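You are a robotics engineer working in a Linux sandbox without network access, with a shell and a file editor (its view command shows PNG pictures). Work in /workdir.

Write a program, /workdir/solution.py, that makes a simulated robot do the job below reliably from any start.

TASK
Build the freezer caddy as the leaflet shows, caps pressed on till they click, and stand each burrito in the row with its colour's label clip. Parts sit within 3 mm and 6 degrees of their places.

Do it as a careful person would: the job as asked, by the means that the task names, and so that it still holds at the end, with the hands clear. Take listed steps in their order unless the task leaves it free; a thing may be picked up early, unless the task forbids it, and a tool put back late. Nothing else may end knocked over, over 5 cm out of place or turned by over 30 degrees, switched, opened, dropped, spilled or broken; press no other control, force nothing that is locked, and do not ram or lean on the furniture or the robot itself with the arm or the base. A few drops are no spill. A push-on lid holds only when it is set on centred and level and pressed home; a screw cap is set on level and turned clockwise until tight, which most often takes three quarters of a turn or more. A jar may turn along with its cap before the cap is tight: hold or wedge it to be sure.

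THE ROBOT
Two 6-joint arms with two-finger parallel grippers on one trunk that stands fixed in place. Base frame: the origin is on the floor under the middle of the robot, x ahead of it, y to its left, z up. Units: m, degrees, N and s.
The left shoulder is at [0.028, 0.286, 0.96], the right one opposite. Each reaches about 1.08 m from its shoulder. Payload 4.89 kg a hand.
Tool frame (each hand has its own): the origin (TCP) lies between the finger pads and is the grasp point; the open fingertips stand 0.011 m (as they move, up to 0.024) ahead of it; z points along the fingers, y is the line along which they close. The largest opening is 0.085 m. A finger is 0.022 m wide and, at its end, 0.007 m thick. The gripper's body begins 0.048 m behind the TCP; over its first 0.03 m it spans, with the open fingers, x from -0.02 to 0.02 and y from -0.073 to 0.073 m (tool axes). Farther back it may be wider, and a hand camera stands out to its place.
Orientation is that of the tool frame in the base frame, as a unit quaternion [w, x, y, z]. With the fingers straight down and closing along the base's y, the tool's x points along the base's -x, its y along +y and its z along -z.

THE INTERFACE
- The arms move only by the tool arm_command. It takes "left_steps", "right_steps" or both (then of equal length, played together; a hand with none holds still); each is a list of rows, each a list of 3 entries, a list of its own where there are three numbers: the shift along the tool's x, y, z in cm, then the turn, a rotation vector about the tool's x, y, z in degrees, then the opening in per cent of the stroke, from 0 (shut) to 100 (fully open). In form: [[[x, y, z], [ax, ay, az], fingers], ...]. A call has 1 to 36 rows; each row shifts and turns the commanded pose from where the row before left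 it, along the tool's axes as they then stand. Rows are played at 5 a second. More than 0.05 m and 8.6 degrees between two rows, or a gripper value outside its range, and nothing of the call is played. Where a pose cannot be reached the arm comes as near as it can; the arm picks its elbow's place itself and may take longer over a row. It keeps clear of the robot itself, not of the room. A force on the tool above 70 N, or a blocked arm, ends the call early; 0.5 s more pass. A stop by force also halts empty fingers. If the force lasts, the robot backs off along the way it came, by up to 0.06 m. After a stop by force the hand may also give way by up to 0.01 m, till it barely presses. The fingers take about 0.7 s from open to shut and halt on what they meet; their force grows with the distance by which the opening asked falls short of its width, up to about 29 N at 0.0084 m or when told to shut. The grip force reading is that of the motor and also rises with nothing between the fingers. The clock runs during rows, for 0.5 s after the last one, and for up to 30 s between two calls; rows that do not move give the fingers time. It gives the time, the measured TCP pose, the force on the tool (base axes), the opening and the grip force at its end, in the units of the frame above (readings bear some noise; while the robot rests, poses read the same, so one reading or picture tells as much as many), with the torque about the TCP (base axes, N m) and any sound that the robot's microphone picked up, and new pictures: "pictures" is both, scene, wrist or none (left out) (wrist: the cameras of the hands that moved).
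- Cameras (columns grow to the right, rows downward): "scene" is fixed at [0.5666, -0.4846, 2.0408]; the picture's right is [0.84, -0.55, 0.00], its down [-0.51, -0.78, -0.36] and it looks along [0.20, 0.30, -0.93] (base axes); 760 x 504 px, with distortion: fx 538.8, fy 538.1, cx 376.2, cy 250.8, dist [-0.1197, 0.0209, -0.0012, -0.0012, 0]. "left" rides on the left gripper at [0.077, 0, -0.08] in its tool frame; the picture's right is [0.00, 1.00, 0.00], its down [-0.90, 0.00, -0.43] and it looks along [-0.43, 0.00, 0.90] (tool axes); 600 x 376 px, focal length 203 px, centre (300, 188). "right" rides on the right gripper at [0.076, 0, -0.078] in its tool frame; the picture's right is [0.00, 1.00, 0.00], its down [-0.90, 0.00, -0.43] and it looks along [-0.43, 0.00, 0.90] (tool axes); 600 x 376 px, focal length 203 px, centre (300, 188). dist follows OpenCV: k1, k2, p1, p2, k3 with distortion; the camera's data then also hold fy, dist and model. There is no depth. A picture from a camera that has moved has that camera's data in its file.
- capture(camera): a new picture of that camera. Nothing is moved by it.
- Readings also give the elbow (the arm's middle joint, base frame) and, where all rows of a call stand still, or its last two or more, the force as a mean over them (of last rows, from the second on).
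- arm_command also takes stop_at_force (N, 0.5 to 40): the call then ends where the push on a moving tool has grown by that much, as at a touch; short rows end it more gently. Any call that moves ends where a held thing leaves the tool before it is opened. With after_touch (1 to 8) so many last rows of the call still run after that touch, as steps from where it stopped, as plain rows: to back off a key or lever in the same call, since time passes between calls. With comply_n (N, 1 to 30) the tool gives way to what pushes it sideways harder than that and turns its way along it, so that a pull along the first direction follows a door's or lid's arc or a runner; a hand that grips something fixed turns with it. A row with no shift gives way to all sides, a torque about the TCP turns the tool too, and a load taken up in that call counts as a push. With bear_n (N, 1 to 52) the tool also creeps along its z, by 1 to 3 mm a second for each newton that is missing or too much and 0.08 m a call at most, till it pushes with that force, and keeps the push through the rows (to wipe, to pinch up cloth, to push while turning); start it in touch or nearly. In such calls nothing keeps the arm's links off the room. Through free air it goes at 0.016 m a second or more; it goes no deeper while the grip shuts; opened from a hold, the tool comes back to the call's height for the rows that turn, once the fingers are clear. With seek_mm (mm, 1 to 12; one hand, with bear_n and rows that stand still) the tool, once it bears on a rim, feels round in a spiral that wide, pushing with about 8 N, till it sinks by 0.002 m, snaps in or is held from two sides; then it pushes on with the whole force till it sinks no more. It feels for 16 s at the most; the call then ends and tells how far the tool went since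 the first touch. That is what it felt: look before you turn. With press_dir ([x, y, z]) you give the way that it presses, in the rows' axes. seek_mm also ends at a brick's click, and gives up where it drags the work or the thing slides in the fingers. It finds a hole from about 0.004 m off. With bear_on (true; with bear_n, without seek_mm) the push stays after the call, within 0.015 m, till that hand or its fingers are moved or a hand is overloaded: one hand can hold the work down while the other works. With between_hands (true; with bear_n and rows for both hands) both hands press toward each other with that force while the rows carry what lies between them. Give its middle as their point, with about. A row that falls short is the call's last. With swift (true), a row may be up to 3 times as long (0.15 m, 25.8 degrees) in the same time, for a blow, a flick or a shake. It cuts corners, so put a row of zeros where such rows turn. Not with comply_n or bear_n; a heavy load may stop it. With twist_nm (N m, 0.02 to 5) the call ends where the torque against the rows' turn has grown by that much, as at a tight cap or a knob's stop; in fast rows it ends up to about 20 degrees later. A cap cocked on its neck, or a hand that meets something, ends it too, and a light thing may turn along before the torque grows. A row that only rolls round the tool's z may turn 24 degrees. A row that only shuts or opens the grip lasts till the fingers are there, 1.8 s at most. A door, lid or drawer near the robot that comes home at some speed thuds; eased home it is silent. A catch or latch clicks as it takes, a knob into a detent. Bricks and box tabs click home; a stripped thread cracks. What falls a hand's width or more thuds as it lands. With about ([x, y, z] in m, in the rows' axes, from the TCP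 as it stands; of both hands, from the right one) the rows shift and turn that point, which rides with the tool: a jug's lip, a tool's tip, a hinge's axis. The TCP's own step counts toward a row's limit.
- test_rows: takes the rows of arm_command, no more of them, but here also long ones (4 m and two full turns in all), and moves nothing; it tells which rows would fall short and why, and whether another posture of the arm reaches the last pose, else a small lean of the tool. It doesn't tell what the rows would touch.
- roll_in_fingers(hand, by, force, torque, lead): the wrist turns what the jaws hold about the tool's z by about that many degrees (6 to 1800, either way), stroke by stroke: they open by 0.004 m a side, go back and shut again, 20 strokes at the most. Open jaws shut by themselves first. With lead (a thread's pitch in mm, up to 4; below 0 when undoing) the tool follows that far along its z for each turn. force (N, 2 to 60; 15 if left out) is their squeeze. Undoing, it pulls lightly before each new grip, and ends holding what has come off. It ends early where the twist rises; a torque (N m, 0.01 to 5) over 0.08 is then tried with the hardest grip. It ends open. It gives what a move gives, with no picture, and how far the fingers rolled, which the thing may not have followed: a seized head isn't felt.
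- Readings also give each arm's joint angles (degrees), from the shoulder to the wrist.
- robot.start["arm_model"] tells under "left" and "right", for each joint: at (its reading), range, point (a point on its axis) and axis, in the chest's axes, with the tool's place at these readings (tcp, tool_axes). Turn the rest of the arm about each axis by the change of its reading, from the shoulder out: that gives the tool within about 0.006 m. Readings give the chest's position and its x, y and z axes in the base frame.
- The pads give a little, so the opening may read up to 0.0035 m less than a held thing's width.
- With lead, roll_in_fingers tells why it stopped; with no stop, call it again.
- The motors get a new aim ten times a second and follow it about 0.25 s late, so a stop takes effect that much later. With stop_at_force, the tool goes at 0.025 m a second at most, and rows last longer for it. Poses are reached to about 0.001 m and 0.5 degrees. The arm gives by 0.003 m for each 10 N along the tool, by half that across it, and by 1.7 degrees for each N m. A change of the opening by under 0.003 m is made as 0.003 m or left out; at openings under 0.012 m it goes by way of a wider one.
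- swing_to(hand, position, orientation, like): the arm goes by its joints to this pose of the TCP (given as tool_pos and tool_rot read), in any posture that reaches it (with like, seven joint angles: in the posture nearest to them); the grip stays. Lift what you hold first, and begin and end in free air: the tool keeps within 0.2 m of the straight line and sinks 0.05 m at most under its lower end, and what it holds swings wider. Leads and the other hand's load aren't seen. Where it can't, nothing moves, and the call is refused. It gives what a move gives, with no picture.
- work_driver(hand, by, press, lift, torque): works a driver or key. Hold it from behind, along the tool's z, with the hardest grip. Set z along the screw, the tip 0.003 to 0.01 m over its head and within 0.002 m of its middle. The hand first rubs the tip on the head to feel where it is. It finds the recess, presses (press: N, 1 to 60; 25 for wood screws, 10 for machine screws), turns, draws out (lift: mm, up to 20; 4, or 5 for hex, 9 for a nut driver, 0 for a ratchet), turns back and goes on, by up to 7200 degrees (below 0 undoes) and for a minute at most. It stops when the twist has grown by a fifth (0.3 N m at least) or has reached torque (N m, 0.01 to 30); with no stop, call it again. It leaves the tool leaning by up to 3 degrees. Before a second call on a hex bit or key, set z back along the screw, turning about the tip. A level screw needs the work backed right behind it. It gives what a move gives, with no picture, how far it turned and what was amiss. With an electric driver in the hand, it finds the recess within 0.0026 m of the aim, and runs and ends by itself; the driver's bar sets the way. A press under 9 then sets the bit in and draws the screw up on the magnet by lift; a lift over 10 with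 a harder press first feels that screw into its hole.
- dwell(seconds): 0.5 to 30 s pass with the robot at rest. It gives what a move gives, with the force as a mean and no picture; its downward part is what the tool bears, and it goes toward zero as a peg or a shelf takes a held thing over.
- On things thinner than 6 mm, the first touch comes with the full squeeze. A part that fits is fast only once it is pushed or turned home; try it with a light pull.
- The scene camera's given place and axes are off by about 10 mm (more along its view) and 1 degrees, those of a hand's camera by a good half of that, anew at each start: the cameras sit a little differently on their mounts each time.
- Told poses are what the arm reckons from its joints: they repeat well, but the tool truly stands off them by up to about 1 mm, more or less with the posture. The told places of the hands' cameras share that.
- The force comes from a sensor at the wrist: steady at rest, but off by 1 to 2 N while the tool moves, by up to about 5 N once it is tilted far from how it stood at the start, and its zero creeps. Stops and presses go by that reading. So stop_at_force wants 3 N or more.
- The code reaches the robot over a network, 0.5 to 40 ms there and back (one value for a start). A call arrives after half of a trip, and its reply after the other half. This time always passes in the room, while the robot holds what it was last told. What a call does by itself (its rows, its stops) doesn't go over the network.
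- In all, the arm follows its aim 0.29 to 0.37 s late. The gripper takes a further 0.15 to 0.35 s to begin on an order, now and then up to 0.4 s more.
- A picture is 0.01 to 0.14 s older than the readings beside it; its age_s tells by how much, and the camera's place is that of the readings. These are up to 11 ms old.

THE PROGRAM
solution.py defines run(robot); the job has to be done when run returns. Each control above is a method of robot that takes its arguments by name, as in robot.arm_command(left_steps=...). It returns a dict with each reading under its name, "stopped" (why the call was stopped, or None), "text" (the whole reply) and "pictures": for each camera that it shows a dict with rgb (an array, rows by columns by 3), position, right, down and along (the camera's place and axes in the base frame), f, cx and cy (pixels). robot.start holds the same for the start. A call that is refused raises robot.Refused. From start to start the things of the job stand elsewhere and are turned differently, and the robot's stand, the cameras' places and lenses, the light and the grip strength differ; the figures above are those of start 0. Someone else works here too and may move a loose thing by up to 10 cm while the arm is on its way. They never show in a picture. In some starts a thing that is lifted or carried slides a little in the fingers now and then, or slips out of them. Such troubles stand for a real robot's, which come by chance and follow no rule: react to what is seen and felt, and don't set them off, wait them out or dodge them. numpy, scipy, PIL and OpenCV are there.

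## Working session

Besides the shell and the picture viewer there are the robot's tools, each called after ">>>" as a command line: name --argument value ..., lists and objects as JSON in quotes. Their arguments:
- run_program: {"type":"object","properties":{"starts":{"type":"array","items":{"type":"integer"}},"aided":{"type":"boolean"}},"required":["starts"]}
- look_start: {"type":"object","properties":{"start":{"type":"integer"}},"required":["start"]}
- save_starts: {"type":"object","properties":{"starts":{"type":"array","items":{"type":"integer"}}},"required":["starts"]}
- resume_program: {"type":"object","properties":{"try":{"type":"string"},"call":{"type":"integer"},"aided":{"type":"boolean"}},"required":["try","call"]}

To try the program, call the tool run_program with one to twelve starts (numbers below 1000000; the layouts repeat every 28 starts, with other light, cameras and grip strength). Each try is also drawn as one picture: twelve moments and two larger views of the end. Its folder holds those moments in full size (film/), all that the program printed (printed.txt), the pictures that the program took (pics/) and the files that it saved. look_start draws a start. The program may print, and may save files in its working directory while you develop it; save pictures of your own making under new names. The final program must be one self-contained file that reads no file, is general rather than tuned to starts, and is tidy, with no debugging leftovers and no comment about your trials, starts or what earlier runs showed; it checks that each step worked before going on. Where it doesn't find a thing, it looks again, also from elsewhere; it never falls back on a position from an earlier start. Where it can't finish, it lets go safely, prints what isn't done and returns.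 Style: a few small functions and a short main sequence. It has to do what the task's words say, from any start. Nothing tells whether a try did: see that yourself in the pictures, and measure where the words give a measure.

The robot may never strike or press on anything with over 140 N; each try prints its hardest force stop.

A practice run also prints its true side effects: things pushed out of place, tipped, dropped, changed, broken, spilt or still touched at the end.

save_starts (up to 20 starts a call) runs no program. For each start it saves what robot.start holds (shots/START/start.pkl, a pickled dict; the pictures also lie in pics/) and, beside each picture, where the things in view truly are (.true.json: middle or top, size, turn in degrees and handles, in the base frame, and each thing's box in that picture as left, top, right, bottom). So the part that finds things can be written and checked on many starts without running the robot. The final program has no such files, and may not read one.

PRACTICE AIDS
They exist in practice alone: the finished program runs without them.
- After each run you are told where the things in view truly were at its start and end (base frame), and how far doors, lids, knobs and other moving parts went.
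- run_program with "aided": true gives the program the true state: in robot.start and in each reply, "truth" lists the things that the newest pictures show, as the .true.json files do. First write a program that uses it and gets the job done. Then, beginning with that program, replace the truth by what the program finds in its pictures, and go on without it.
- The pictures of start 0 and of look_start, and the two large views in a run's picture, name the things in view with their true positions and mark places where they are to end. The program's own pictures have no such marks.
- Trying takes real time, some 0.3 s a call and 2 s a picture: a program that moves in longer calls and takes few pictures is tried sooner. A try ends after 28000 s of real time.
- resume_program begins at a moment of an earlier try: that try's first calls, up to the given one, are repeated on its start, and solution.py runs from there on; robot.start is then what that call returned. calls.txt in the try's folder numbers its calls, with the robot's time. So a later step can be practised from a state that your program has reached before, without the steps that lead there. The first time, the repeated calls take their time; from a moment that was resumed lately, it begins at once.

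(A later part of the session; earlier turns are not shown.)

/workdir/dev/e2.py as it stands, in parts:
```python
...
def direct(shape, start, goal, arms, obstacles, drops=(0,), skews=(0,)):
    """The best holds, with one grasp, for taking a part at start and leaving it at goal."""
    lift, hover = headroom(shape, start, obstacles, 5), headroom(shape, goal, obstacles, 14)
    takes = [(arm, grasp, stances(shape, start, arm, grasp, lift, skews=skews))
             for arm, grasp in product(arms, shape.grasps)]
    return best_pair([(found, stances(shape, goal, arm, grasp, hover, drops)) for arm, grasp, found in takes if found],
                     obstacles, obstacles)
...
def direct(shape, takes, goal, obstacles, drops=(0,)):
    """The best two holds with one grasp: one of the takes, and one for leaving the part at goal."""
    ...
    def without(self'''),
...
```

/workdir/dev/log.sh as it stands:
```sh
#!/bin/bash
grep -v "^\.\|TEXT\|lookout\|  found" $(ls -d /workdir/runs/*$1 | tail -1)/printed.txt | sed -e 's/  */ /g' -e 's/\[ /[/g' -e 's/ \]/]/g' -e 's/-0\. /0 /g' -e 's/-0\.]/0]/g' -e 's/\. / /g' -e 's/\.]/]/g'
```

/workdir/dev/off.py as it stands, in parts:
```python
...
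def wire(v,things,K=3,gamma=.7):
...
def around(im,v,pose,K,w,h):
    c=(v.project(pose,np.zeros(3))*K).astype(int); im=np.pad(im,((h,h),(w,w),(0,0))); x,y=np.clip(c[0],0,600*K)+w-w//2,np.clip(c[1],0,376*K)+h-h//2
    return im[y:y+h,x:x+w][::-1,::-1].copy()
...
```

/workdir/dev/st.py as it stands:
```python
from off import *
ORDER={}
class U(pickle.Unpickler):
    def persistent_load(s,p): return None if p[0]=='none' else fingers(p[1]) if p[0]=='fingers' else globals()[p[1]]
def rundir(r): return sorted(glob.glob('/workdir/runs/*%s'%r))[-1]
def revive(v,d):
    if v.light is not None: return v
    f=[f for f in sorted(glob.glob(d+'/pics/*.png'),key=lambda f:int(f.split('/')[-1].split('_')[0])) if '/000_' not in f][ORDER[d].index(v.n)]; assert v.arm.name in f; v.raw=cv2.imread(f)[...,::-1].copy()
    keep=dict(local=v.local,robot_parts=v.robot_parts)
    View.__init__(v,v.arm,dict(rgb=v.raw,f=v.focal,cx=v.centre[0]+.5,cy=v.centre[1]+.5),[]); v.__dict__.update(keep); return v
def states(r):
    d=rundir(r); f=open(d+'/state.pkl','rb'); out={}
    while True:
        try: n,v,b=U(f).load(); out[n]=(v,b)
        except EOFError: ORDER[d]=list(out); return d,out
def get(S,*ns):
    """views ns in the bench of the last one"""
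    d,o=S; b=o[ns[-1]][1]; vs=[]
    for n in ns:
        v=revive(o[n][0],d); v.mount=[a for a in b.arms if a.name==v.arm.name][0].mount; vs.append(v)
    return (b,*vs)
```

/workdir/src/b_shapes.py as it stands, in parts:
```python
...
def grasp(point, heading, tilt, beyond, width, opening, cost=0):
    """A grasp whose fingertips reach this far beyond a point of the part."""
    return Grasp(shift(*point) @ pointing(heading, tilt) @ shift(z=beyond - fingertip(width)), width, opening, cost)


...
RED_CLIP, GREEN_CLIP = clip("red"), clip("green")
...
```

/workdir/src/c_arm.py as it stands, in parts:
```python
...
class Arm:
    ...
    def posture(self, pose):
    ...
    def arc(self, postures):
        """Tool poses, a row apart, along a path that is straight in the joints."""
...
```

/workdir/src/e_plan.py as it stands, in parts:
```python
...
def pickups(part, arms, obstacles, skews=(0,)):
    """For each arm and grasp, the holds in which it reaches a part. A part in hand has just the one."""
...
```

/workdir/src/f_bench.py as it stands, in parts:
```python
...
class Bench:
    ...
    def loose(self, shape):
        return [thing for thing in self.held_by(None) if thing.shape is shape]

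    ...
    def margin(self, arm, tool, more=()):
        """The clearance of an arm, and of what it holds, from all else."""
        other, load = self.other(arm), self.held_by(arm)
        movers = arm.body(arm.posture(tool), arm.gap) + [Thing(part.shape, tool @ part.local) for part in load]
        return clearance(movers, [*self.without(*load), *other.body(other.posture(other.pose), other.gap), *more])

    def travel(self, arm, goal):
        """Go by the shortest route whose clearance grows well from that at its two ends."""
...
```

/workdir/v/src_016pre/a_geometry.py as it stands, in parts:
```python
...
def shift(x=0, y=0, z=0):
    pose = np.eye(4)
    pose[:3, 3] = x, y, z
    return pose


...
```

>>> run_program --starts '[4,22,17,15,23,2]' --aided true

```text
start 4: the program ran to its end; ended at 1287 s after 468 calls; force stops 0; side effects: none; picture: runs/016_start4/film.png
truly, at the start (base frame, m): caddy base middle [0.775, 0.08, 0.951], turned -72.0 degrees; side panel middle [0.687, 0.288, 0.948], turned -72.0 degrees; end panel middle [0.592, 0.258, 0.948], turned -72.0 degrees; short divider middle [0.777, -0.155, 0.948], turned -72.0 degrees; side panel middle [0.735, 0.304, 0.948], turned -72.0 degrees; end panel middle [0.64, 0.273, 0.948], turned -72.0 degrees; short divider middle [0.825, -0.14, 0.948], turned -72.0 degrees; long divider middle [0.872, -0.125, 0.948], turned -72.0 degrees; label clip middle [0.687, -0.082, 0.927], turned 80.0 degrees; frozen burrito middle [0.541, 0.402, 0.931], turned -2.0 degrees; frozen burrito middle [0.611, 0.442, 0.931], turned 19.0 degrees; frozen burrito middle [0.805, 0.491, 0.931], turned 50.0 degrees; label clip middle [0.969, -0.246, 0.927], turned -42.0 degrees; frozen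 burrito middle [0.78, -0.333, 0.931], turned 13.0 degrees; frozen burrito middle [0.852, -0.31, 0.931], turned -161.0 degrees; frozen burrito middle [0.928, -0.287, 0.931], turned -152.0 degrees
truly, at the end (base frame, m): caddy base middle [0.775, 0.08, 0.951], turned -72.0 degrees; side panel middle [0.828, 0.097, 0.952], turned -73.0 degrees; end panel middle [0.8, 0.0, 0.952], turned -162.0 degrees; short divider middle [0.767, 0.107, 0.952], turned 17.0 degrees; side panel middle [0.721, 0.063, 0.952], turned -72.0 degrees; end panel middle [0.749, 0.161, 0.952], turned 18.0 degrees; short divider middle [0.783, 0.053, 0.952], turned 17.0 degrees; long divider middle [0.775, 0.08, 0.952], turned -73.0 degrees; label clip middle [0.721, 0.063, 0.983], turned 108.0 degrees; frozen burrito middle [0.748, 0.073, 0.977], turned -27.0 degrees; frozen burrito middle [0.766, 0.019, 0.977], turned 18.0 degrees; frozen burrito middle [0.733, 0.126, 0.977], turned -42.0 degrees; label clip middle [0.829, 0.095, 0.983], turned -73.0 degrees; frozen burrito middle [0.786, 0.143, 0.977], turned 33.0 degrees; frozen burrito middle [0.802, 0.089, 0.977], turned 63.0 degrees; frozen burrito middle [0.817, 0.034, 0.977], turned 63.0 degrees
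                                                                                                                                                                                                                                                                                                                                                                                                                                                                                                                                                                                                                                                                                                                                                                                                                                                                                                                                                                                                 .
.                                                                                                                                                                                                                                                                                                                                                                                                                                                                                                                                                                                                                                                                                                                                                                                                                                                                                                                                                                                                                                                                                                                                                                                                                                                                                                                                                                                                                                                                                            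                                                                .
END calls 468 time 1287.1 cpu 135

start 22: the program ran to its end; ended at 1212 s after 451 calls; force stops 0; side effects: none; picture: runs/016_start22/film.png
truly, at the start (base frame, m): caddy base middle [0.81, 0.045, 0.951], turned -72.0 degrees; side panel middle [0.723, 0.253, 0.948], turned -72.0 degrees; end panel middle [0.627, 0.222, 0.948], turned -72.0 degrees; short divider middle [0.813, -0.191, 0.948], turned -72.0 degrees; side panel middle [0.77, 0.268, 0.948], turned -72.0 degrees; end panel middle [0.675, 0.238, 0.948], turned -72.0 degrees; short divider middle [0.86, -0.175, 0.948], turned -72.0 degrees; long divider middle [0.908, -0.16, 0.948], turned -72.0 degrees; label clip middle [0.932, -0.087, 0.915], turned -59.0 degrees; frozen burrito middle [0.574, 0.384, 0.931], turned 14.0 degrees; frozen burrito middle [0.646, 0.407, 0.931], turned 19.0 degrees; frozen burrito middle [0.808, 0.474, 0.931], turned 14.0 degrees; label clip middle [0.75, -0.234, 0.935], turned 99.0 degrees; frozen burrito middle [0.815, -0.368, 0.931], turned 13.0 degrees; frozen burrito middle [0.887, -0.345, 0.931], turned -161.0 degrees; frozen burrito middle [1.093, -0.286, 0.931], turned -143.0 degrees
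truly, at the end (base frame, m): caddy base middle [0.811, 0.045, 0.951], turned -72.0 degrees; side panel middle [0.864, 0.062, 0.952], turned -72.0 degrees; end panel middle [0.836, -0.036, 0.952], turned -162.0 degrees; short divider middle [0.803, 0.071, 0.952], turned 18.0 degrees; side panel middle [0.757, 0.028, 0.952], turned -73.0 degrees; end panel middle [0.786, 0.125, 0.952], turned 18.0 degrees; short divider middle [0.82, 0.018, 0.952], turned 18.0 degrees; long divider middle [0.811, 0.044, 0.952], turned -72.0 degrees; label clip middle [0.757, 0.028, 0.983], turned 108.0 degrees; frozen burrito middle [0.802, -0.018, 0.977], turned 17.0 degrees; frozen burrito middle [0.769, 0.089, 0.977], turned -43.0 degrees; frozen burrito middle [0.784, 0.036, 0.977], turned -27.0 degrees; label clip middle [0.864, 0.061, 0.983], turned 108.0 degrees; frozen burrito middle [0.822, 0.107, 0.977], turned 33.0 degrees; frozen burrito middle [0.837, 0.053, 0.977], turned 62.0 degrees; frozen burrito middle [0.855, 0.002, 0.977], turned 75.0 degrees
                                                                                                                                                                                                                                                                                                                                                                                                                                                                                                                                                                                                                                                                                                                                                                                                                                                                                                                                                                                                 .
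.                                                                                                                                                                                                                                                                                                                                                                                                                                                                                                                                                                                                                                                                                                                                                                                                                                                                                                                                                                                                                                                                                                                                                                                                                                                                                                                                                                                                                                                                                                                                                            .
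END calls 451 time 1212.3 cpu 116

start 17: the program ran to its end; ended at 1571 s after 563 calls; force stops 0; side effects: none; picture: runs/016_start17/film.png
truly, at the start (base frame, m): caddy base middle [0.775, 0.08, 0.951], turned -72.0 degrees; side panel middle [0.687, 0.288, 0.948], turned -72.0 degrees; end panel middle [0.592, 0.258, 0.948], turned -72.0 degrees; short divider middle [0.777, -0.155, 0.948], turned -72.0 degrees; side panel middle [0.735, 0.304, 0.948], turned -72.0 degrees; end panel middle [0.64, 0.273, 0.948], turned -72.0 degrees; short divider middle [0.825, -0.14, 0.948], turned -72.0 degrees; long divider middle [0.872, -0.125, 0.948], turned -72.0 degrees; label clip middle [0.946, -0.049, 0.927], turned -58.0 degrees; frozen burrito middle [0.538, 0.419, 0.931], turned 14.0 degrees; frozen burrito middle [0.611, 0.442, 0.931], turned 19.0 degrees; frozen burrito middle [0.749, 0.463, 0.931], turned 29.0 degrees; label clip middle [0.68, -0.195, 0.915], turned -86.0 degrees; frozen burrito middle [0.78, -0.333, 0.931], turned 13.0 degrees; frozen burrito middle [0.852, -0.31, 0.931], turned -161.0 degrees; frozen burrito middle [0.963, -0.248, 0.931], turned -173.0 degrees
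truly, at the end (base frame, m): caddy base middle [0.774, 0.08, 0.951], turned -73.0 degrees; side panel middle [0.828, 0.097, 0.952], turned -73.0 degrees; end panel middle [0.799, 0.0, 0.952], turned -163.0 degrees; short divider middle [0.766, 0.108, 0.952], turned 17.0 degrees; side panel middle [0.721, 0.064, 0.952], turned -73.0 degrees; end panel middle [0.75, 0.161, 0.952], turned 17.0 degrees; short divider middle [0.782, 0.054, 0.952], turned 17.0 degrees; long divider middle [0.774, 0.081, 0.952], turned -73.0 degrees; label clip middle [0.721, 0.064, 0.983], turned -73.0 degrees; frozen burrito middle [0.765, 0.019, 0.977], turned 17.0 degrees; frozen burrito middle [0.732, 0.123, 0.977], turned -43.0 degrees; frozen burrito middle [0.748, 0.072, 0.977], turned -28.0 degrees; label clip middle [0.828, 0.097, 0.983], turned 107.0 degrees; frozen burrito middle [0.786, 0.144, 0.977], turned 32.0 degrees; frozen burrito middle [0.801, 0.089, 0.977], turned 60.0 degrees; frozen burrito middle [0.82, 0.036, 0.977], turned 20.0 degrees
                                                                                                                                                                                                                                                                                                                                                                                                                                                                                                                                                                                                                                                                                                                                                                                                                                                                                                                                                                                                 .
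.                                                                                                                                                                                                                                                                                                                                                                                                                                                                                                                                                                                                                                                                                                                                                                                                                                                                                                                                                                                                                                                                                                                                                                                                                                                                                                                                                                                                                                                                                                                                                            .
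END calls 563 time 1571.0 cpu 163

start 15: the program ran to its end; ended at 2000 s after 655 calls; force stops 0; side effects: caddy clip0 on the floor; picture: runs/016_start15/film.png
truly, at the start (base frame, m): caddy base middle [0.81, -0.026, 0.951], turned -72.0 degrees; side panel middle [0.723, 0.182, 0.948], turned -72.0 degrees; end panel middle [0.627, 0.152, 0.948], turned -72.0 degrees; short divider middle [0.813, -0.261, 0.948], turned -72.0 degrees; side panel middle [0.77, 0.198, 0.948], turned -72.0 degrees; end panel middle [0.675, 0.167, 0.948], turned -72.0 degrees; short divider middle [0.86, -0.246, 0.948], turned -72.0 degrees; long divider middle [0.908, -0.231, 0.948], turned -72.0 degrees; label clip middle [0.728, -0.133, 0.915], turned 105.0 degrees; frozen burrito middle [0.573, 0.313, 0.931], turned 14.0 degrees; frozen burrito middle [0.646, 0.336, 0.931], turned 19.0 degrees; frozen burrito middle [0.809, 0.373, 0.931], turned -8.0 degrees; label clip middle [0.743, -0.356, 0.927], turned -73.0 degrees; frozen burrito middle [0.815, -0.447, 0.931], turned 11.0 degrees; frozen burrito middle [0.887, -0.416, 0.931], turned -161.0 degrees; frozen burrito middle [1.072, -0.333, 0.931], turned -129.0 degrees
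truly, at the end (base frame, m): caddy base middle [0.81, -0.026, 0.951], turned -72.0 degrees; side panel middle [0.864, -0.008, 0.952], turned -72.0 degrees; end panel middle [0.836, -0.106, 0.952], turned -162.0 degrees; short divider middle [0.802, 0.001, 0.952], turned 18.0 degrees; side panel middle [0.757, -0.043, 0.952], turned -72.0 degrees; end panel middle [0.785, 0.055, 0.952], turned 18.0 degrees; short divider middle [0.819, -0.052, 0.952], turned 18.0 degrees; long divider middle [0.811, -0.026, 0.952], turned 108.0 degrees; label clip middle [0.513, -0.149, 0.005], turned -80.0 degrees; frozen burrito middle [0.573, 0.313, 0.931], turned 14.0 degrees; frozen burrito middle [0.646, 0.336, 0.931], turned 19.0 degrees; frozen burrito middle [0.809, 0.373, 0.931], turned -8.0 degrees; label clip middle [0.743, -0.356, 0.927], turned -73.0 degrees; frozen burrito middle [0.887, -0.416, 0.931], turned -161.0 degrees; frozen burrito middle [1.072, -0.333, 0.931], turned -129.0 degrees; post cap middle [0.839, 0.074, 0.992], turned -43.0 degrees
                                                                                                                                                                                                                                                                                                                                                                                                                                                                                                                                                                                                                                                                                                                                                                                                                                                                                                                                                                                                 .
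.                                                                                                                                                                                                                                                                                                                                                                                                                                                                                                                                                                                                                                                                                                                                                                                                                                                                                                                                                                                                                                                                                                                                                                                                                                                                                                                                                                                                                                                                                                                                                            .
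END calls 655 time 1999.6 cpu 233

start 23: the program ran to its end; ended at 1378 s after 537 calls; force stops 0; side effects: none; picture: runs/016_start23/film.png
truly, at the start (base frame, m): caddy base middle [0.81, 0.045, 0.951], turned -72.0 degrees; side panel middle [0.723, 0.253, 0.948], turned -72.0 degrees; end panel middle [0.627, 0.223, 0.948], turned -72.0 degrees; short divider middle [0.813, -0.191, 0.948], turned -72.0 degrees; side panel middle [0.77, 0.268, 0.948], turned -72.0 degrees; end panel middle [0.675, 0.238, 0.948], turned -72.0 degrees; short divider middle [0.86, -0.175, 0.948], turned -72.0 degrees; long divider middle [0.908, -0.16, 0.948], turned -72.0 degrees; label clip middle [0.693, -0.1, 0.915], turned -87.0 degrees; frozen burrito middle [0.575, 0.373, 0.931], turned 11.0 degrees; frozen burrito middle [0.646, 0.407, 0.931], turned 19.0 degrees; frozen burrito middle [0.771, 0.416, 0.931], turned 53.0 degrees; label clip middle [1.018, -0.232, 0.927], turned 37.0 degrees; frozen burrito middle [0.825, -0.393, 0.931], turned 4.0 degrees; frozen burrito middle [0.887, -0.345, 0.931], turned -161.0 degrees; frozen burrito middle [0.96, -0.322, 0.931], turned -158.0 degrees
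truly, at the end (base frame, m): caddy base middle [0.81, 0.045, 0.951], turned -72.0 degrees; side panel middle [0.864, 0.062, 0.952], turned -72.0 degrees; end panel middle [0.836, -0.035, 0.952], turned -162.0 degrees; short divider middle [0.802, 0.071, 0.952], turned 17.0 degrees; side panel middle [0.757, 0.028, 0.952], turned -72.0 degrees; end panel middle [0.785, 0.125, 0.952], turned 17.0 degrees; short divider middle [0.819, 0.018, 0.952], turned 18.0 degrees; long divider middle [0.811, 0.044, 0.952], turned -72.0 degrees; label clip middle [0.757, 0.026, 0.983], turned -72.0 degrees; frozen burrito middle [0.783, 0.037, 0.977], turned -26.0 degrees; frozen burrito middle [0.803, -0.016, 0.977], turned 18.0 degrees; frozen burrito middle [0.767, 0.088, 0.977], turned -43.0 degrees; label clip middle [0.865, 0.062, 0.983], turned 108.0 degrees; frozen burrito middle [0.821, 0.107, 0.977], turned 18.0 degrees; frozen burrito middle [0.838, 0.054, 0.977], turned 48.0 degrees; frozen burrito middle [0.854, 0.0, 0.977], turned 62.0 degrees
                                                                                                                                                                                                                                                                                                                                                                                                                                                                                                                                                                                                                                                                                                                                                                                                                                                                                                                                                                                                 .
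.                                                                                                                                                                                                                                                                                                                                                                                                                                                                                                                                                                                                                                                                                                                                                                                                                                                                                                                                                                                                                                                                                                                                                                                                                                                                                                                                                                                                                                                                                                                                                            .
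END calls 537 time 1378.4 cpu 128

start 2: the program ran to its end; ended at 1526 s after 523 calls; force stops 0; side effects: none; picture: runs/016_start2/film.png
truly, at the start (base frame, m): caddy base middle [0.81, 0.045, 0.951], turned -72.0 degrees; side panel middle [0.723, 0.253, 0.948], turned -72.0 degrees; end panel middle [0.627, 0.223, 0.948], turned -72.0 degrees; short divider middle [0.813, -0.191, 0.948], turned -72.0 degrees; side panel middle [0.77, 0.268, 0.948], turned -72.0 degrees; end panel middle [0.675, 0.238, 0.948], turned -72.0 degrees; short divider middle [0.86, -0.175, 0.948], turned -72.0 degrees; long divider middle [0.908, -0.16, 0.948], turned -72.0 degrees; label clip middle [0.75, -0.307, 0.927], turned -4.0 degrees; frozen burrito middle [0.573, 0.384, 0.931], turned 14.0 degrees; frozen burrito middle [0.646, 0.407, 0.931], turned 19.0 degrees; frozen burrito middle [0.875, 0.396, 0.931], turned 13.0 degrees; label clip middle [0.719, -0.141, 0.927], turned 109.0 degrees; frozen burrito middle [0.825, -0.385, 0.931], turned 14.0 degrees; frozen burrito middle [0.887, -0.345, 0.931], turned -161.0 degrees; frozen burrito middle [1.031, -0.298, 0.931], turned -177.0 degrees
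truly, at the end (base frame, m): caddy base middle [0.81, 0.045, 0.951], turned -72.0 degrees; side panel middle [0.864, 0.062, 0.952], turned -72.0 degrees; end panel middle [0.835, -0.035, 0.952], turned -162.0 degrees; short divider middle [0.801, 0.072, 0.952], turned 18.0 degrees; side panel middle [0.756, 0.028, 0.952], turned -72.0 degrees; end panel middle [0.784, 0.125, 0.952], turned 18.0 degrees; short divider middle [0.818, 0.018, 0.952], turned 18.0 degrees; long divider middle [0.809, 0.045, 0.952], turned -72.0 degrees; label clip middle [0.756, 0.028, 0.983], turned 108.0 degrees; frozen burrito middle [0.801, -0.017, 0.977], turned 18.0 degrees; frozen burrito middle [0.784, 0.036, 0.977], turned -28.0 degrees; frozen burrito middle [0.768, 0.088, 0.977], turned -43.0 degrees; label clip middle [0.864, 0.061, 0.983], turned 108.0 degrees; frozen burrito middle [0.822, 0.108, 0.977], turned 18.0 degrees; frozen burrito middle [0.837, 0.052, 0.977], turned 63.0 degrees; frozen burrito middle [0.855, 0.0, 0.977], turned 50.0 degrees
                                                                                                                                                                                                                                                                                                                                                                                                                                                                                                                                                                                                                                                                                                                                                                                                                                                                                                                                                                                                 .
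.                                                                                                                                                                                                                                                                                                                                                                                                                                                                                                                                                                                                                                                                                                                                                                                                                                                                                                                                                                                                                                                                                                                                                                                                                                                                                                                                                                                                                                                                                                                                                            .
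END calls 523 time 1525.8 cpu 168
```

```bash
cd /workdir && cat > dev/odd.sh <<'E'
#!/bin/bash
for r in "$@"; do echo "== $r"; /workdir/dev/log.sh $r | grep -E "TROUBLE|JAMMED|HEARD|STOPPED|MOVE|PASS|reconsidered|lost|NOT found|Not done|Traceback|Error|set down|INJECT" | cut -c1-170 | head -${N:-14}; done
E
chmod +x dev/odd.sh; dev/odd.sh 016_start{4,22,17,23,2}; echo; dev/log.sh 016_start15 | sed -n '/^red clip\|MOVE/,$p' | cut -c1-170 | head -40
```

```text
== 016_start4
 (reconsidered) False 0.7 0.32
 JAMMED (0, 0) True [-13.2 -0.9 -36.4 0.2 0 0] [0.2 -0.3 0.4] 4.0
 (reconsidered) False 0.74 0.4
 (reconsidered) False 0.66 0.69
 JAMMED (0, 0) True [-4.2 0.9 -11.2 0.3 -0.2 0.4] [0 -0.5 2] 40.0
 (reconsidered) False 0.67 0.36
== 016_start22
== 016_start17
 STOPPED stopped in row 4 (right hand): the held thing left the tool; the commanded pose is now the measured one call 101
TROUBLE something slipped out of the right hand @101
 (reconsidered) False 0.68 0.71
 (reconsidered) False 0.7 0.43
TROUBLE the cap is not where it was @314
 lost cap @348 t978 (34 -147 8 up+z yaw -21) 
 (reconsidered) False 0.76 0.79
 JAMMED (0, 0) True [-5.3 -0.1 -5.1 -0.1 -0.1 -0.2] [-1.2 -0.3 0.8] 39.9
 (reconsidered) False 0.78 0.62
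 JAMMED (2, 0) True [-3.9 0.6 -5.3 0.1 -0.5 0.4] [-1.4 -0.5 0.7] 39.9
 JAMMED (-2, 0) True [-4.1 -0.5 -5.2 0.1 0 -0.1] [-1.3 -0.6 0.9] 39.9
== 016_start23
 JAMMED (0, 0) True [-14.4 0.8 -54.3 0.1 -0.1 0.2] [0.3 0.5 -0.5] 4.0
 JAMMED (2, 0) True [-16.6 -0.2 -62.3 0.1 0 0] [-1 2.1 0.1] 4.0
 (reconsidered) False 0.77 0.7
 (reconsidered) False 0.73 0.82
MOVE red clip @293 t761 (109 -152 5 up+y yaw 165) TRUE[0.2 -1.6 0] tilt 90 to @293 t761 (120 -120 5 up+y yaw 0) TRUE[-10.9 -34 0] tilt 90 [L c17 t0 r-0 e49 s31 o54 g(-0 -
 set down 0.92 [0.1 0 0.5 0 -0.7 0] TRUE[0.7 -1.4 0] tilt 90
 JAMMED (0, 0) True [-5.1 -0.1 -5.3 -0.2 0 -0.4] [-0.2 0.3 1.3] 40.1
MOVE green clip @337 t853 (328 118 17 up+z yaw -74) TRUE[-1 2.5 0] tilt 0 to @337 t853 (320 120 17 up+z yaw 120) TRUE[7.2 0.8 0] tilt 0 [R c11 t30 r0 e39 s29 o22 g(-8 23)
 set down 0.9 [1.7 -0.1 0 0 0 -0.6] TRUE[-0.3 -0.4 0] tilt 0
MOVE green clip @350 t886 (319 121 17 up+z yaw 119) TRUE[-0.3 -0.4 0] tilt 0 to @350 t886 (320 120 17 up+z yaw 120) TRUE[-1 1.1 0] tilt 0 [R c12 t30 r0 e32 s44 o22 g(-8 2
 set down 0.95 [1.1 0.7 0 0 0 -0.6] TRUE[-0.2 -0.4 0] tilt 0
MOVE green clip @365 t909 (319 121 17 up+z yaw 119) TRUE[-0.2 -0.4 0] tilt 0 to @365 t909 (320 120 17 up+z yaw 120) TRUE[-1.3 0.2 0] tilt 0 [R c12 t30 r0 e32 s44 o22 g(-8
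 set down 0.9 [-0.5 0.1 0 0 0 -0.3] TRUE[-0.5 0.3 0] tilt 0
 (reconsidered) False 0.79 0.54
== 016_start2
MOVE green burrito @426 t1181 (397 108 21 up+y yaw -11) TRUE[-0.2 0.6 0] tilt 90 to @426 t1181 (440 -120 21 up+y yaw -90) TRUE[-43.2 229.1 0] tilt 90 [R c84 t33 r-15 e26 
TROUBLE the green burrito is not where it was @433
 lost green burrito @468 t1324 (392 114 21 up+y yaw -11) TRUE[-80.5 21 0] tilt 90
MOVE green burrito @468 t1324 (312 134 21 up+y yaw -12) TRUE[-0.1 0.9 0] tilt 90 to @468 t1324 (-400 -120 21 up+y yaw -90) TRUE[351.7 87.3 46] tilt 180 [R c84 t33 r-15 e2
TROUBLE no free way for the right arm @475
 (reconsidered) False 0.64 0.27

MOVE red clip @369 t1015 (85 -113 5 up+y yaw 178) TRUE[0.3 0.6 0] tilt 90 to @369 t1015 (80 -120 5 up+y yaw -0) TRUE[5.6 7.9 0] tilt 90 [L c17 t0 r-0 e31 s46 o54 g(-0 -0)
 before grasp 0.93 [-0.1 0 -0.4 0 -0.1 0]
 before grasp 1.0 [0 0 -0.4 0 -0.1 0]
 gripped 39.7 [-0.5 0.1 -0.6 0 0 0.1] [0.4 -0.5 -0.8]
 HEARD thud call 382
 STOPPED stopped in row 19 (left hand): the held thing left the tool; the commanded pose is now the measured one call 382
TROUBLE something slipped out of the left hand @382
 HEARD thud call 383
 caddy 0.72 [5 -3.9 -1.1 0 0 3.5] [7 -2.2 1.1 0 0 0.4]
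 NOT found red clip [-0.15] @415 t1144 (7 -58 74 up+z yaw 0) TRUE[295.4 -106.7 -57.1] tilt 0
TROUBLE no red clip is in sight @415
 caddy 0.75 [4.8 -3.8 -0.8 0 0 3.4] [7.1 -2.2 0.8 0 0 0.4]
 NOT found red clip [-0.15] @450 t1271 (8 -58 74 up+z yaw 0) TRUE[295.3 -106.7 -56.8] tilt 0
TROUBLE no red clip is in sight @450
 caddy 0.78 [179.1 -11.5 -1.2 0 0 -4.1] [6.8 -1.9 1.2 0 0 0.5]
 NOT found red clip [-0.15] @484 t1386 (7 -58 74 up+z yaw 0) TRUE[295.6 -106.9 -57.2] tilt 0
TROUBLE no red clip is in sight @484
 caddy 0.75 [1.8 -3.9 -0.7 0 0 1.5] [7.2 -2.1 0.7 0 0 0.4]
 NOT found red clip [-0.15] @519 t1514 (8 -58 74 up+z yaw 0) TRUE[295.2 -106.8 -56.7] tilt 0
TROUBLE no red clip is in sight @519
 caddy 0.74 [-21.8 17.2 -1.1 0 0 -90.4] [6.9 -2 1.1 0 0 0.4]
 NOT found red clip [-0.15] @553 t1633 (7 -58 74 up+z yaw 0) TRUE[295.5 -106.9 -57.1] tilt 0
TROUBLE no red clip is in sight @553
 caddy 0.74 [188 -50.7 -1.4 0 0 37.2] [6.6 -1.8 1.4 0 0 0.5]
 NOT found red clip [-0.14] @586 t1746 (7 -58 74 up+z yaw 0) TRUE[295.8 -107.1 -57.4] tilt 0
TROUBLE no red clip is in sight @586
 caddy 0.73 [5 -4 -1.1 0 0 1.5] [6.9 -2.1 1.1 0 0 0.5]
 NOT found red clip [-0.15] @620 t1874 (7 -58 74 up+z yaw 0) TRUE[295.4 -106.8 -57.1] tilt 0
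TROUBLE no red clip is in sight @620
 caddy 0.73 [2.2 -3.9 -0.9 0 0 1.5] [6.8 -2.1 0.9 0 0 0.5]
 NOT found red clip [-0.15] @655 t1999 (7 -58 74 up+z yaw 0) TRUE[295.6 -106.8 -56.9] tilt 0
TROUBLE no red clip is in sight @655
Not done: no red clip is in sight
END calls 655 time 1999.6 cpu 233
```

```bash
cd /workdir && sed -n '378,386p' runs/016_start15/calls.txt | cut -c1-260; echo; dev/log.sh 016_start17 | sed -n '/^end panel/,/^short/p' | cut -c1-170 | head -24;  sed -n '98,104p' runs/016_start17/calls.txt | cut -c1-260; echo; dev/log.sh 016_start23 | grep -B5 -A3 "JAMMED" | cut -c1-170 | head -40; echo; dev/log.sh 016_start4 | grep -B7 -A4 "JAMMED" | cut -c1-170 | head -30
```

```text
378 1043.3 s arm_command
379 1044.3 s arm_command
380 1046.4 s arm_command
381 1047.4 s arm_command
382 1051.7 s arm_command
383 1053.3 s arm_command
384 1057.0 s arm_command
385 1057.0 s capture
386 1061.1 s arm_command

end panel @88 t267 (-224 -127 38 up+z yaw -1) TRUE[-1.2 0.2 0] tilt 0 [R c6 t0 r0 e31 s66 o21 g(-12 26)] [R c3 t0 r0 e38 s-3 o21 g(-12 26)]
 before grasp 0.91 [-2.1 -0.3 0 0 0 0.2]
 before grasp 0.93 [-0.3 0.4 0 0 0 -0.8]
 gripped 4.0 [0 0.7 -0.1 -0.2 -0.1 -0.1] [0.6 0 0.1]
 STOPPED stopped in row 4 (right hand): the held thing left the tool; the commanded pose is now the measured one call 101
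TROUBLE something slipped out of the right hand @101
 caddy 0.76 [5.3 -5.9 -0.4 0 0 2.6] [0.7 -9 0.4 0 0 -0.6]
end panel @137 t416 (-223 -128 38 up+z yaw -0) TRUE[-1 0.7 0] tilt 0 [R c6 t0 r0 e32 s66 o21 g(-12 26)] [R c3 t0 r0 e37 s-3 o21 g(-12 26)]
 before grasp 0.92 [-1.7 0.1 0 0 0 -0.2]
 before grasp 1.0 [-0.4 0.7 0 0 0 -0.7]
 gripped 4.0 [-0.5 -0.1 -0.7 0.1 -0.1 -0.1] [-0.1 0.1 -0.3]
 inspect @150 0.74 0.77 [-0.5 0.2 -0.3 0 0 0.2] [-1 -0.1 0.9 0 0 0] TRUE[0.8 -0.2 -1.4] tilt 0
 lowered (0, 0) True [-0.1 -0.5 -1.3 0.3 -0.2 0.2] [0 0 1.3] 4.0
 inspect @157 0.75 0.99 [0 0.1 0 0 0 -0.1] [0 -0.3 0.1 -0.5 0 -0.1] TRUE[0.5 0.3 -0.3] tilt 0
end panel @158 t470 (-224 -78 38 up+z yaw -0) TRUE[-0.6 0.4 0] tilt 0 [L c4 t0 r0 e96 s-71 o21 g(-0 26)] [L c1 t0 r0 e68 s28 o21 g(-0 26)]
 before grasp 0.66 [0.4 0.2 0 0 0 -0.7]
 before grasp 0.63 [0.1 0.2 0 0 0 0.6]
 gripped 4.0 [0.4 0.3 0.1 -0.1 -0.1 0] [-0.3 -0.4 -0.8]
 inspect @170 0.65 0.98 [2 -0.1 -0.1 0 0 -0.3] [1.1 0 0.1 0 0 0] TRUE[-0.9 0.1 0.4] tilt 0
 lowered (0, 0) True [0 0.5 0.2 -0.4 -0.1 0.1] [0.5 0 0.4] 4.0
 inspect @179 0.68 0.99 [-0.4 -0.4 0.3 0 0 0] [0 0.1 -0.3 -1.1 0.1 -0.1] TRUE[-1.9 0.1 0] tilt 0
short divider @180 t529 (225 -81 38 up+z yaw -0) TRUE[-0.3 -0.1 0] tilt 0 [L c6 t15 r0 e29 s-44 o21 g(-3 26)] [L c5 t15 r0 e73 s33 o21 g(-3 26)]
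98 297.3 s arm_command
99 298.4 s arm_command
100 300.0 s arm_command
101 301.5 s arm_command
102 303.2 s arm_command
103 311.2 s arm_command
104 316.8 s arm_command

side panel @40 t126 (-222 -26 38 up+z yaw 1) TRUE[0.7 0 0] tilt 0 [L c7 t15 r0 e88 s-74 o21 g(-3 26)] [L c7 t15 r0 e41 s-60 o21 g(-3 26)]
 before grasp 0.64 [-1 -1 0 0 0 -0.2]
 before grasp 0.59 [-0.4 0.4 0 0 0 0.2]
 gripped 4.0 [0.7 -0.6 0.5 0 0 0] [0.2 -0.1 0.4]
 inspect @56 0.76 0.83 [-0.2 -0.4 0.2 0 0 0.4] [-0.1 0.1 -0.1 0 0.1 -0.1] TRUE[2.2 -0.1 0.2] tilt 0
 JAMMED (0, 0) True [-14.4 0.8 -54.3 0.1 -0.1 0.2] [0.3 0.5 -0.5] 4.0
 inspect @63 0.75 0.84 [-0.1 -0.2 -0.1 0 0 -0.1] [0.1 0 0 0 0 0] TRUE[2.4 0 1.1] tilt 0
 JAMMED (2, 0) True [-16.6 -0.2 -62.3 0.1 0 0] [-1 2.1 0.1] 4.0
 inspect @68 0.77 0.84 [-0.3 0.4 0.1 0 0 0.2] [-0.1 0 -0.1 0 0 0] TRUE[2 -0.7 0.4] tilt 0
 lowered (-2, 0) True [-1.1 0.5 0.1 -0.2 0.1 0.1] [0.8 -0.3 0.8] 4.0
 (reconsidered) False 0.77 0.7
--
red clip @310 t801 (120 -120 5 up-y yaw -179) TRUE[0.7 -1.4 0] tilt 90 [L c48 t45 r-0 e72 s-133 o54 g(-0 18)] [L c43 t45 r0 e84 s38 o54 g(-0 18)]
 before grasp 1.0 [0.5 0 0.9 0 -0.1 0]
 before grasp 0.83 [-0.2 0 0.2 0 0.3 0]
 gripped 40.1 [0 0.1 -0.1 0 -0.1 -0.2] [0.1 0.4 0.1]
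 inspect @321 0.79 1.0 [-0.2 0 0 0 0 -0.1] [-0.2 -0.1 -0.6 0 0 0] TRUE[1 0.9 2.5] tilt 1
 JAMMED (0, 0) True [-5.1 -0.1 -5.3 -0.2 0 -0.4] [-0.2 0.3 1.3] 40.1
 inspect @328 0.79 0.99 [-0.1 0.1 0.4 0 0 0] [0 0.1 0 0 0 0] TRUE[1.3 0.1 2.1] tilt 0
 lowered (2, 0) False [0.8 0.2 0.2 0.1 0.3 0] [-3 -1.1 -1.1] 40.1
 inspect @336 0.82 1.0 [0.8 0.2 -0.2 0 0 -0.2] [1.6 -0.5 -0.9 -0.2 0.2 0] TRUE[1 -0.2 1.7] tilt 0

 inspect @128 0.68 0.99 [0.1 -0.1 -0.1 0 0 -0.1] [0 0.1 -0.1 0 0.2 0.3] TRUE[-0.4 -0.3 0.4] tilt 0
short divider @129 t380 (223 -69 38 up+z yaw 1) TRUE[-0.4 -0.7 0] tilt 0 [L c6 t15 r0 e29 s-44 o21 g(-3 26)] [L c5 t15 r0 e73 s33 o21 g(-3 26)]
 before grasp 0.76 [0.9 -0.4 0 0 0 -0.1]
 before grasp 0.84 [0.4 0.1 0 0 0 0.1]
 gripped 4.0 [-0.1 0.2 -0.4 -0.2 -0.1 -0.1] [0.5 -1.4 0]
 (reconsidered) False 0.7 0.32
 inspect @141 0.7 0.45 [-0.2 0 0.9 0 0 0] [4.7 0.2 -22.3 -0.1 5 -0.2] TRUE[-1.7 -12.8 -6.3] tilt 14
 JAMMED (0, 0) True [-13.2 -0.9 -36.4 0.2 0 0] [0.2 -0.3 0.4] 4.0
 (reconsidered) False 0.74 0.4
 inspect @148 0.77 0.88 [0 0 -1.1 0 0 -0.1] [-14.9 0.1 -6.8 0 13.1 0] TRUE[0 -0.4 0.7] tilt 13
 lowered (2, 0) True [0.8 -0.7 -0.9 -0.1 -0.2 0] [0.5 -0.8 1.9] 4.0
 inspect @157 0.76 0.82 [0.1 0.5 0.1 0 0 -0.1] [0.1 -0.2 0.3 -0.1 0.1 -0.2] TRUE[-0.5 0 0.2] tilt 1
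--
 lowered (0, 0) False [0.1 -0.1 0.6 -0.1 0.3 0.1] [0.3 0.1 -0.6] 9.6
 inspect @307 0.8 0.84 [-0.2 0 0 0 0 0] [0 -0.4 -0.5 -0.2 0.1 0.1] TRUE[0.2 -0.1 0.7] tilt 0
green clip @308 t814 (362 88 17 up+z yaw 31) TRUE[2.8 0.9 0] tilt 0 [R c23 t20 r0 e38 s47 o54 g(-0 27)] [R c25 t20 r0 e36 s-8 o54 g(-0 27)]
 before grasp 0.66 [1.7 -1.7 0 0 0 2.6]
 before grasp 0.63 [-0.1 -1.5 0 0 0 -1.2]
 gripped 40.0 [0.4 -0.5 0.1 0 0.1 0.1] [1 -0.3 0.9]
 inspect @320 0.78 0.82 [0.3 0.1 0.2 0 0 0] [0.1 0 -0.1 0 0 0] TRUE[-0.5 0.7 0.3] tilt 1
 JAMMED (0, 0) True [-4.2 0.9 -11.2 0.3 -0.2 0.4] [0 -0.5 2] 40.0
 inspect @326 0.79 0.85 [0.2 -0.1 0 0 0 0] [0.1 -0.1 0 0 0 0] TRUE[-0.9 1 0.4] tilt 0
 lowered (2, 0) False [1.1 -0.1 1.2 0.2 -0.2 0] [-0.1 -0.2 -0.4] 40.0
 inspect @334 0.81 0.66 [-0.3 0.3 -0.2 0 0 0] [1.7 -0.8 0.1 -0.1 0.1 0.2] TRUE[0.7 0.6 0.2] tilt 0
red burrito @335 t875 (-397 -60 21 up+y yaw -177) TRUE[-0.1 0.5 0] tilt 90 [L c26 t53 r-0 e112 s56 o52 g(-6 36)] [L c15 t37 r0 e75 s39 o52 g(-6 36)]
```

```bash
cd /workdir/dev && cat > t52.py <<'E'
from ev import *
S=states('016_start4'); ims=[]
for n in (141,148):
    b,v1,v2=get(S,n,n+1); t=[t for t in b.things if isinstance(t.holder,Arm)][0]
    ims+=[around(wire(v,[t],2),v,t.pose,2,520,400) for v in (v1,v2)]
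cv2.imwrite('../v/a.png',np.vstack([np.hstack(ims[:2]),np.hstack(ims[2:])]))
S=states('016_start15'); ns=[n for n in S[1] if 365<n<390]; print(ns)
for n in ns:
    v,b=S[1][n]; print(n,v.arm.name,(inv(b.site)@v.pose)[:3,3],v.arm.posture(v.pose))
E
OMP_NUM_THREADS=1 python t52.py; cd ..; dev/log.sh 016_start15 | grep MOVE; dev/log.sh 016_start2 | grep -A14 "MOVE" | tail -22 | cut -c1-260
```

```text
[368, 369, 374, 376, 385, 387, 389]
368 right [ 92.52 -77.61 180.2 ] [11.95 30.68 61.31 -9.7   1.16  6.67]
369 left [ -22.07 -125.79  210.9 ] [-25.71  21.2   95.97 -55.12  -1.26  -0.89]
374 left [  84.99 -112.15   89.7 ] [-30.7   60.96  17.96  -0.     0.    45.63]
376 left [  85.58 -113.59   29.1 ] [-30.8   58.91  30.85  -0.     0.    45.73]
385 left [-18.79 -10.96 221.3 ] [-22.71  54.06  13.99  -7.84   6.35  39.59]
387 left [-13.64  -2.62 230.6 ] [-17.86  49.39  22.77 -10.43 -10.27 -43.32]
389 left [-52.93 -83.35 227.5 ] [-28.16  49.98  18.98   5.02  19.09 106.23]
MOVE red clip @369 t1015 (85 -113 5 up+y yaw 178) TRUE[0.3 0.6 0] tilt 90 to @369 t1015 (80 -120 5 up+y yaw -0) TRUE[5.6 7.9 0] tilt 90 [L c17 t0 r-0 e31 s46 o54 g(-0 -0)] [L c22 t0 r-0 e35 s-132 o54 g(-0 -0)]
MOVE green burrito @426 t1181 (397 108 21 up+y yaw -11) TRUE[-0.2 0.6 0] tilt 90 to @426 t1181 (440 -120 21 up+y yaw -90) TRUE[-43.2 229.1 0] tilt 90 [R c84 t33 r-15 e26 s85 o72 g(14 36)] [R c17 t30 r0 e99 s28 o52 g(14 36)]
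 before grasp 0.77 [0.3 0 0 0 -2.5 0]
 before grasp 0.14 [2.5 0 -8.5 0 1.3 0]
TROUBLE the green burrito is not where it was @433
 caddy 0.77 [-44.9 -54.4 0.3 0 0 -44.2] [4.8 -4.7 -0.3 0 0 1.1]
 lost green burrito @468 t1324 (392 114 21 up+y yaw -11) TRUE[-80.5 21 0] tilt 90
MOVE green burrito @468 t1324 (312 134 21 up+y yaw -12) TRUE[-0.1 0.9 0] tilt 90 to @468 t1324 (-400 -120 21 up+y yaw -90) TRUE[351.7 87.3 46] tilt 180 [R c84 t33 r-15 e25 s78 o72 g(14 36)] [R c18 t30 r0 e37 s-35 o52 g(14 36)]
 before grasp 0.68 [0.3 0 0.3 0 -1 0]
 before grasp 0.66 [-0.2 0 0.8 0 -0.2 0]
 gripped 45.6 [-0.5 -0.6 -1.9 0.1 -0.3 0] [2.2 0.3 2.7]
TROUBLE no free way for the right arm @475
 caddy 0.76 [-245.3 -20.7 0.2 0 0 -8.5] [4.9 -4.7 -0.2 0 0 1.1]
green burrito @510 t1468 (261 52 244 up+x yaw -90) TRUE[-2.5 6.3 -13.3] tilt 75 [R c0 t25 r-0 e37 s11 o72 g(14 36)] [R c91 t60 r0 e79 s-159 o72 g(14 36)]
 (reconsidered) False 0.64 0.27
 inspect @513 0.65 0.61 [0 -0.1 -0.7 0 0 0] [-12.7 0.2 -7.5 -0.1 8.3 0] TRUE[1.3 0.6 0.4] tilt 10
 lowered (0, 0) False [1.2 0 0.4 0 0.1 0.1] [2.2 -0.3 -1.2] 43.2
 inspect @520 0.7 0.86 [0.1 0.2 0.3 0 0 0.1] [-1.6 3.3 -0.1 1.9 0.8 0] TRUE[-1.5 -2.1 0.7] tilt 0
END calls 523 time 1525.8 cpu 168
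```

View /workdir/v/a.png

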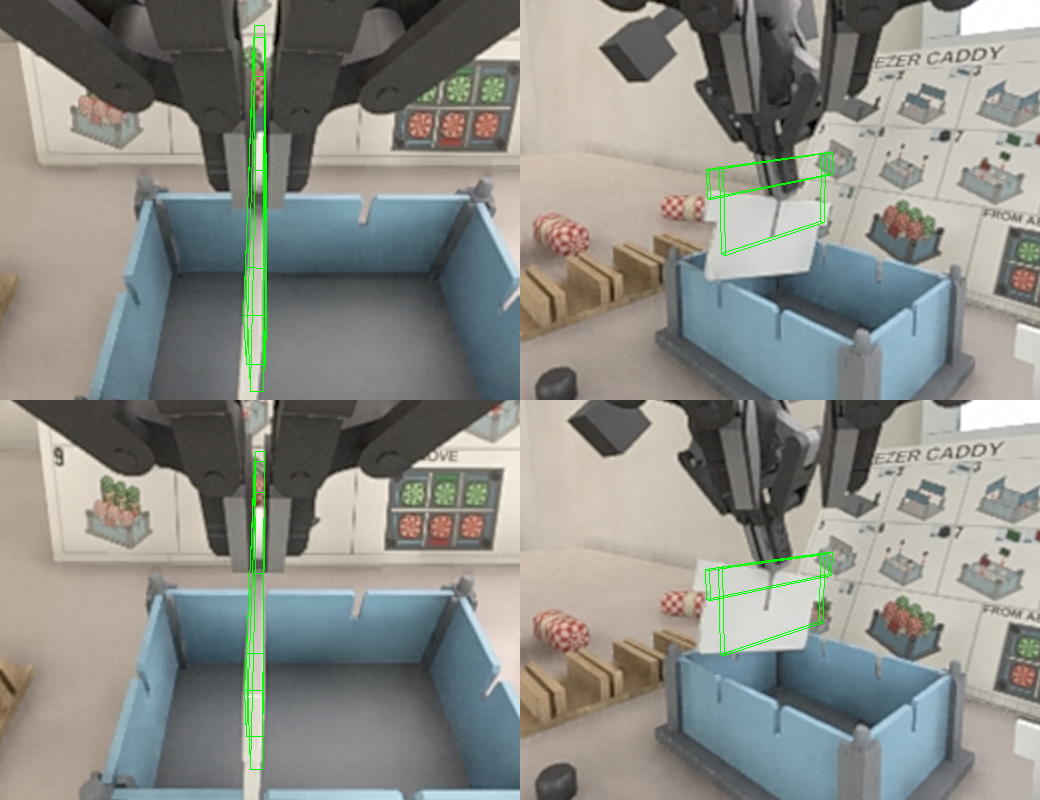

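```bash
cd /workdir/dev && cat > t53.py <<'E'
from ev import *
S=states('016_start15'); b,v=get(S,376); arm=v.arm
t=min(b.loose(RED_CLIP),key=lambda t:0); spot=b.site@shift(80,-120)@RED_CLIP.rests[1]
ob=b.without(t); p=direct(RED_CLIP,pickups(t,b.arms,ob,RED_CLIP.skews),spot,ob)
arm.pose=p[0].above; arm.gap=40; t.local,t.holder=inv(p[0].grasp.pose),arm
def mv(poses):
    for i,q in enumerate(poses): 
        if i%3==0: print(i,(inv(b.site)@q)[:3,3].round(),round(b.margin(arm,q)))
arm.move=mv; print(b.margin(arm,arm.pose),b.margin(arm,p[1].above))
b.travel(arm,p[1].above)
start,end=arm.posture(arm.pose),arm.posture(p[1].above); print('direct'); mv(arm.arc([start,end]))
E
OMP_NUM_THREADS=1 python t53.py
```

```text
10.2 15.2
0 [  82. -116.   53.] 23
3 [  51. -143.  155.] 40
6 [  47. -148.  168.] 40
9 [  46. -149.  168.] 40
12 [  45. -149.  168.] 40
15 [  45. -150.  169.] 40
18 [  44. -151.  169.] 40
21 [  43. -152.  169.] 40
24 [  43. -152.  170.] 40
27 [  42. -153.  170.] 40
30 [  41. -154.  171.] 40
33 [  41. -155.  171.] 40
36 [  56. -142.  130.] 40
39 [  80. -120.   45.] 15
direct
0 [  85. -113.   40.] 10
3 [  85. -114.   40.] 10
6 [  84. -115.   41.] 4
9 [  84. -115.   41.] -2
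12 [  83. -116.   42.] -12
15 [  83. -117.   42.] -10
18 [  82. -118.   43.] -10
21 [  81. -118.   43.] 0
24 [  81. -119.   44.] 15
27 [  80. -120.   45.] 15
```

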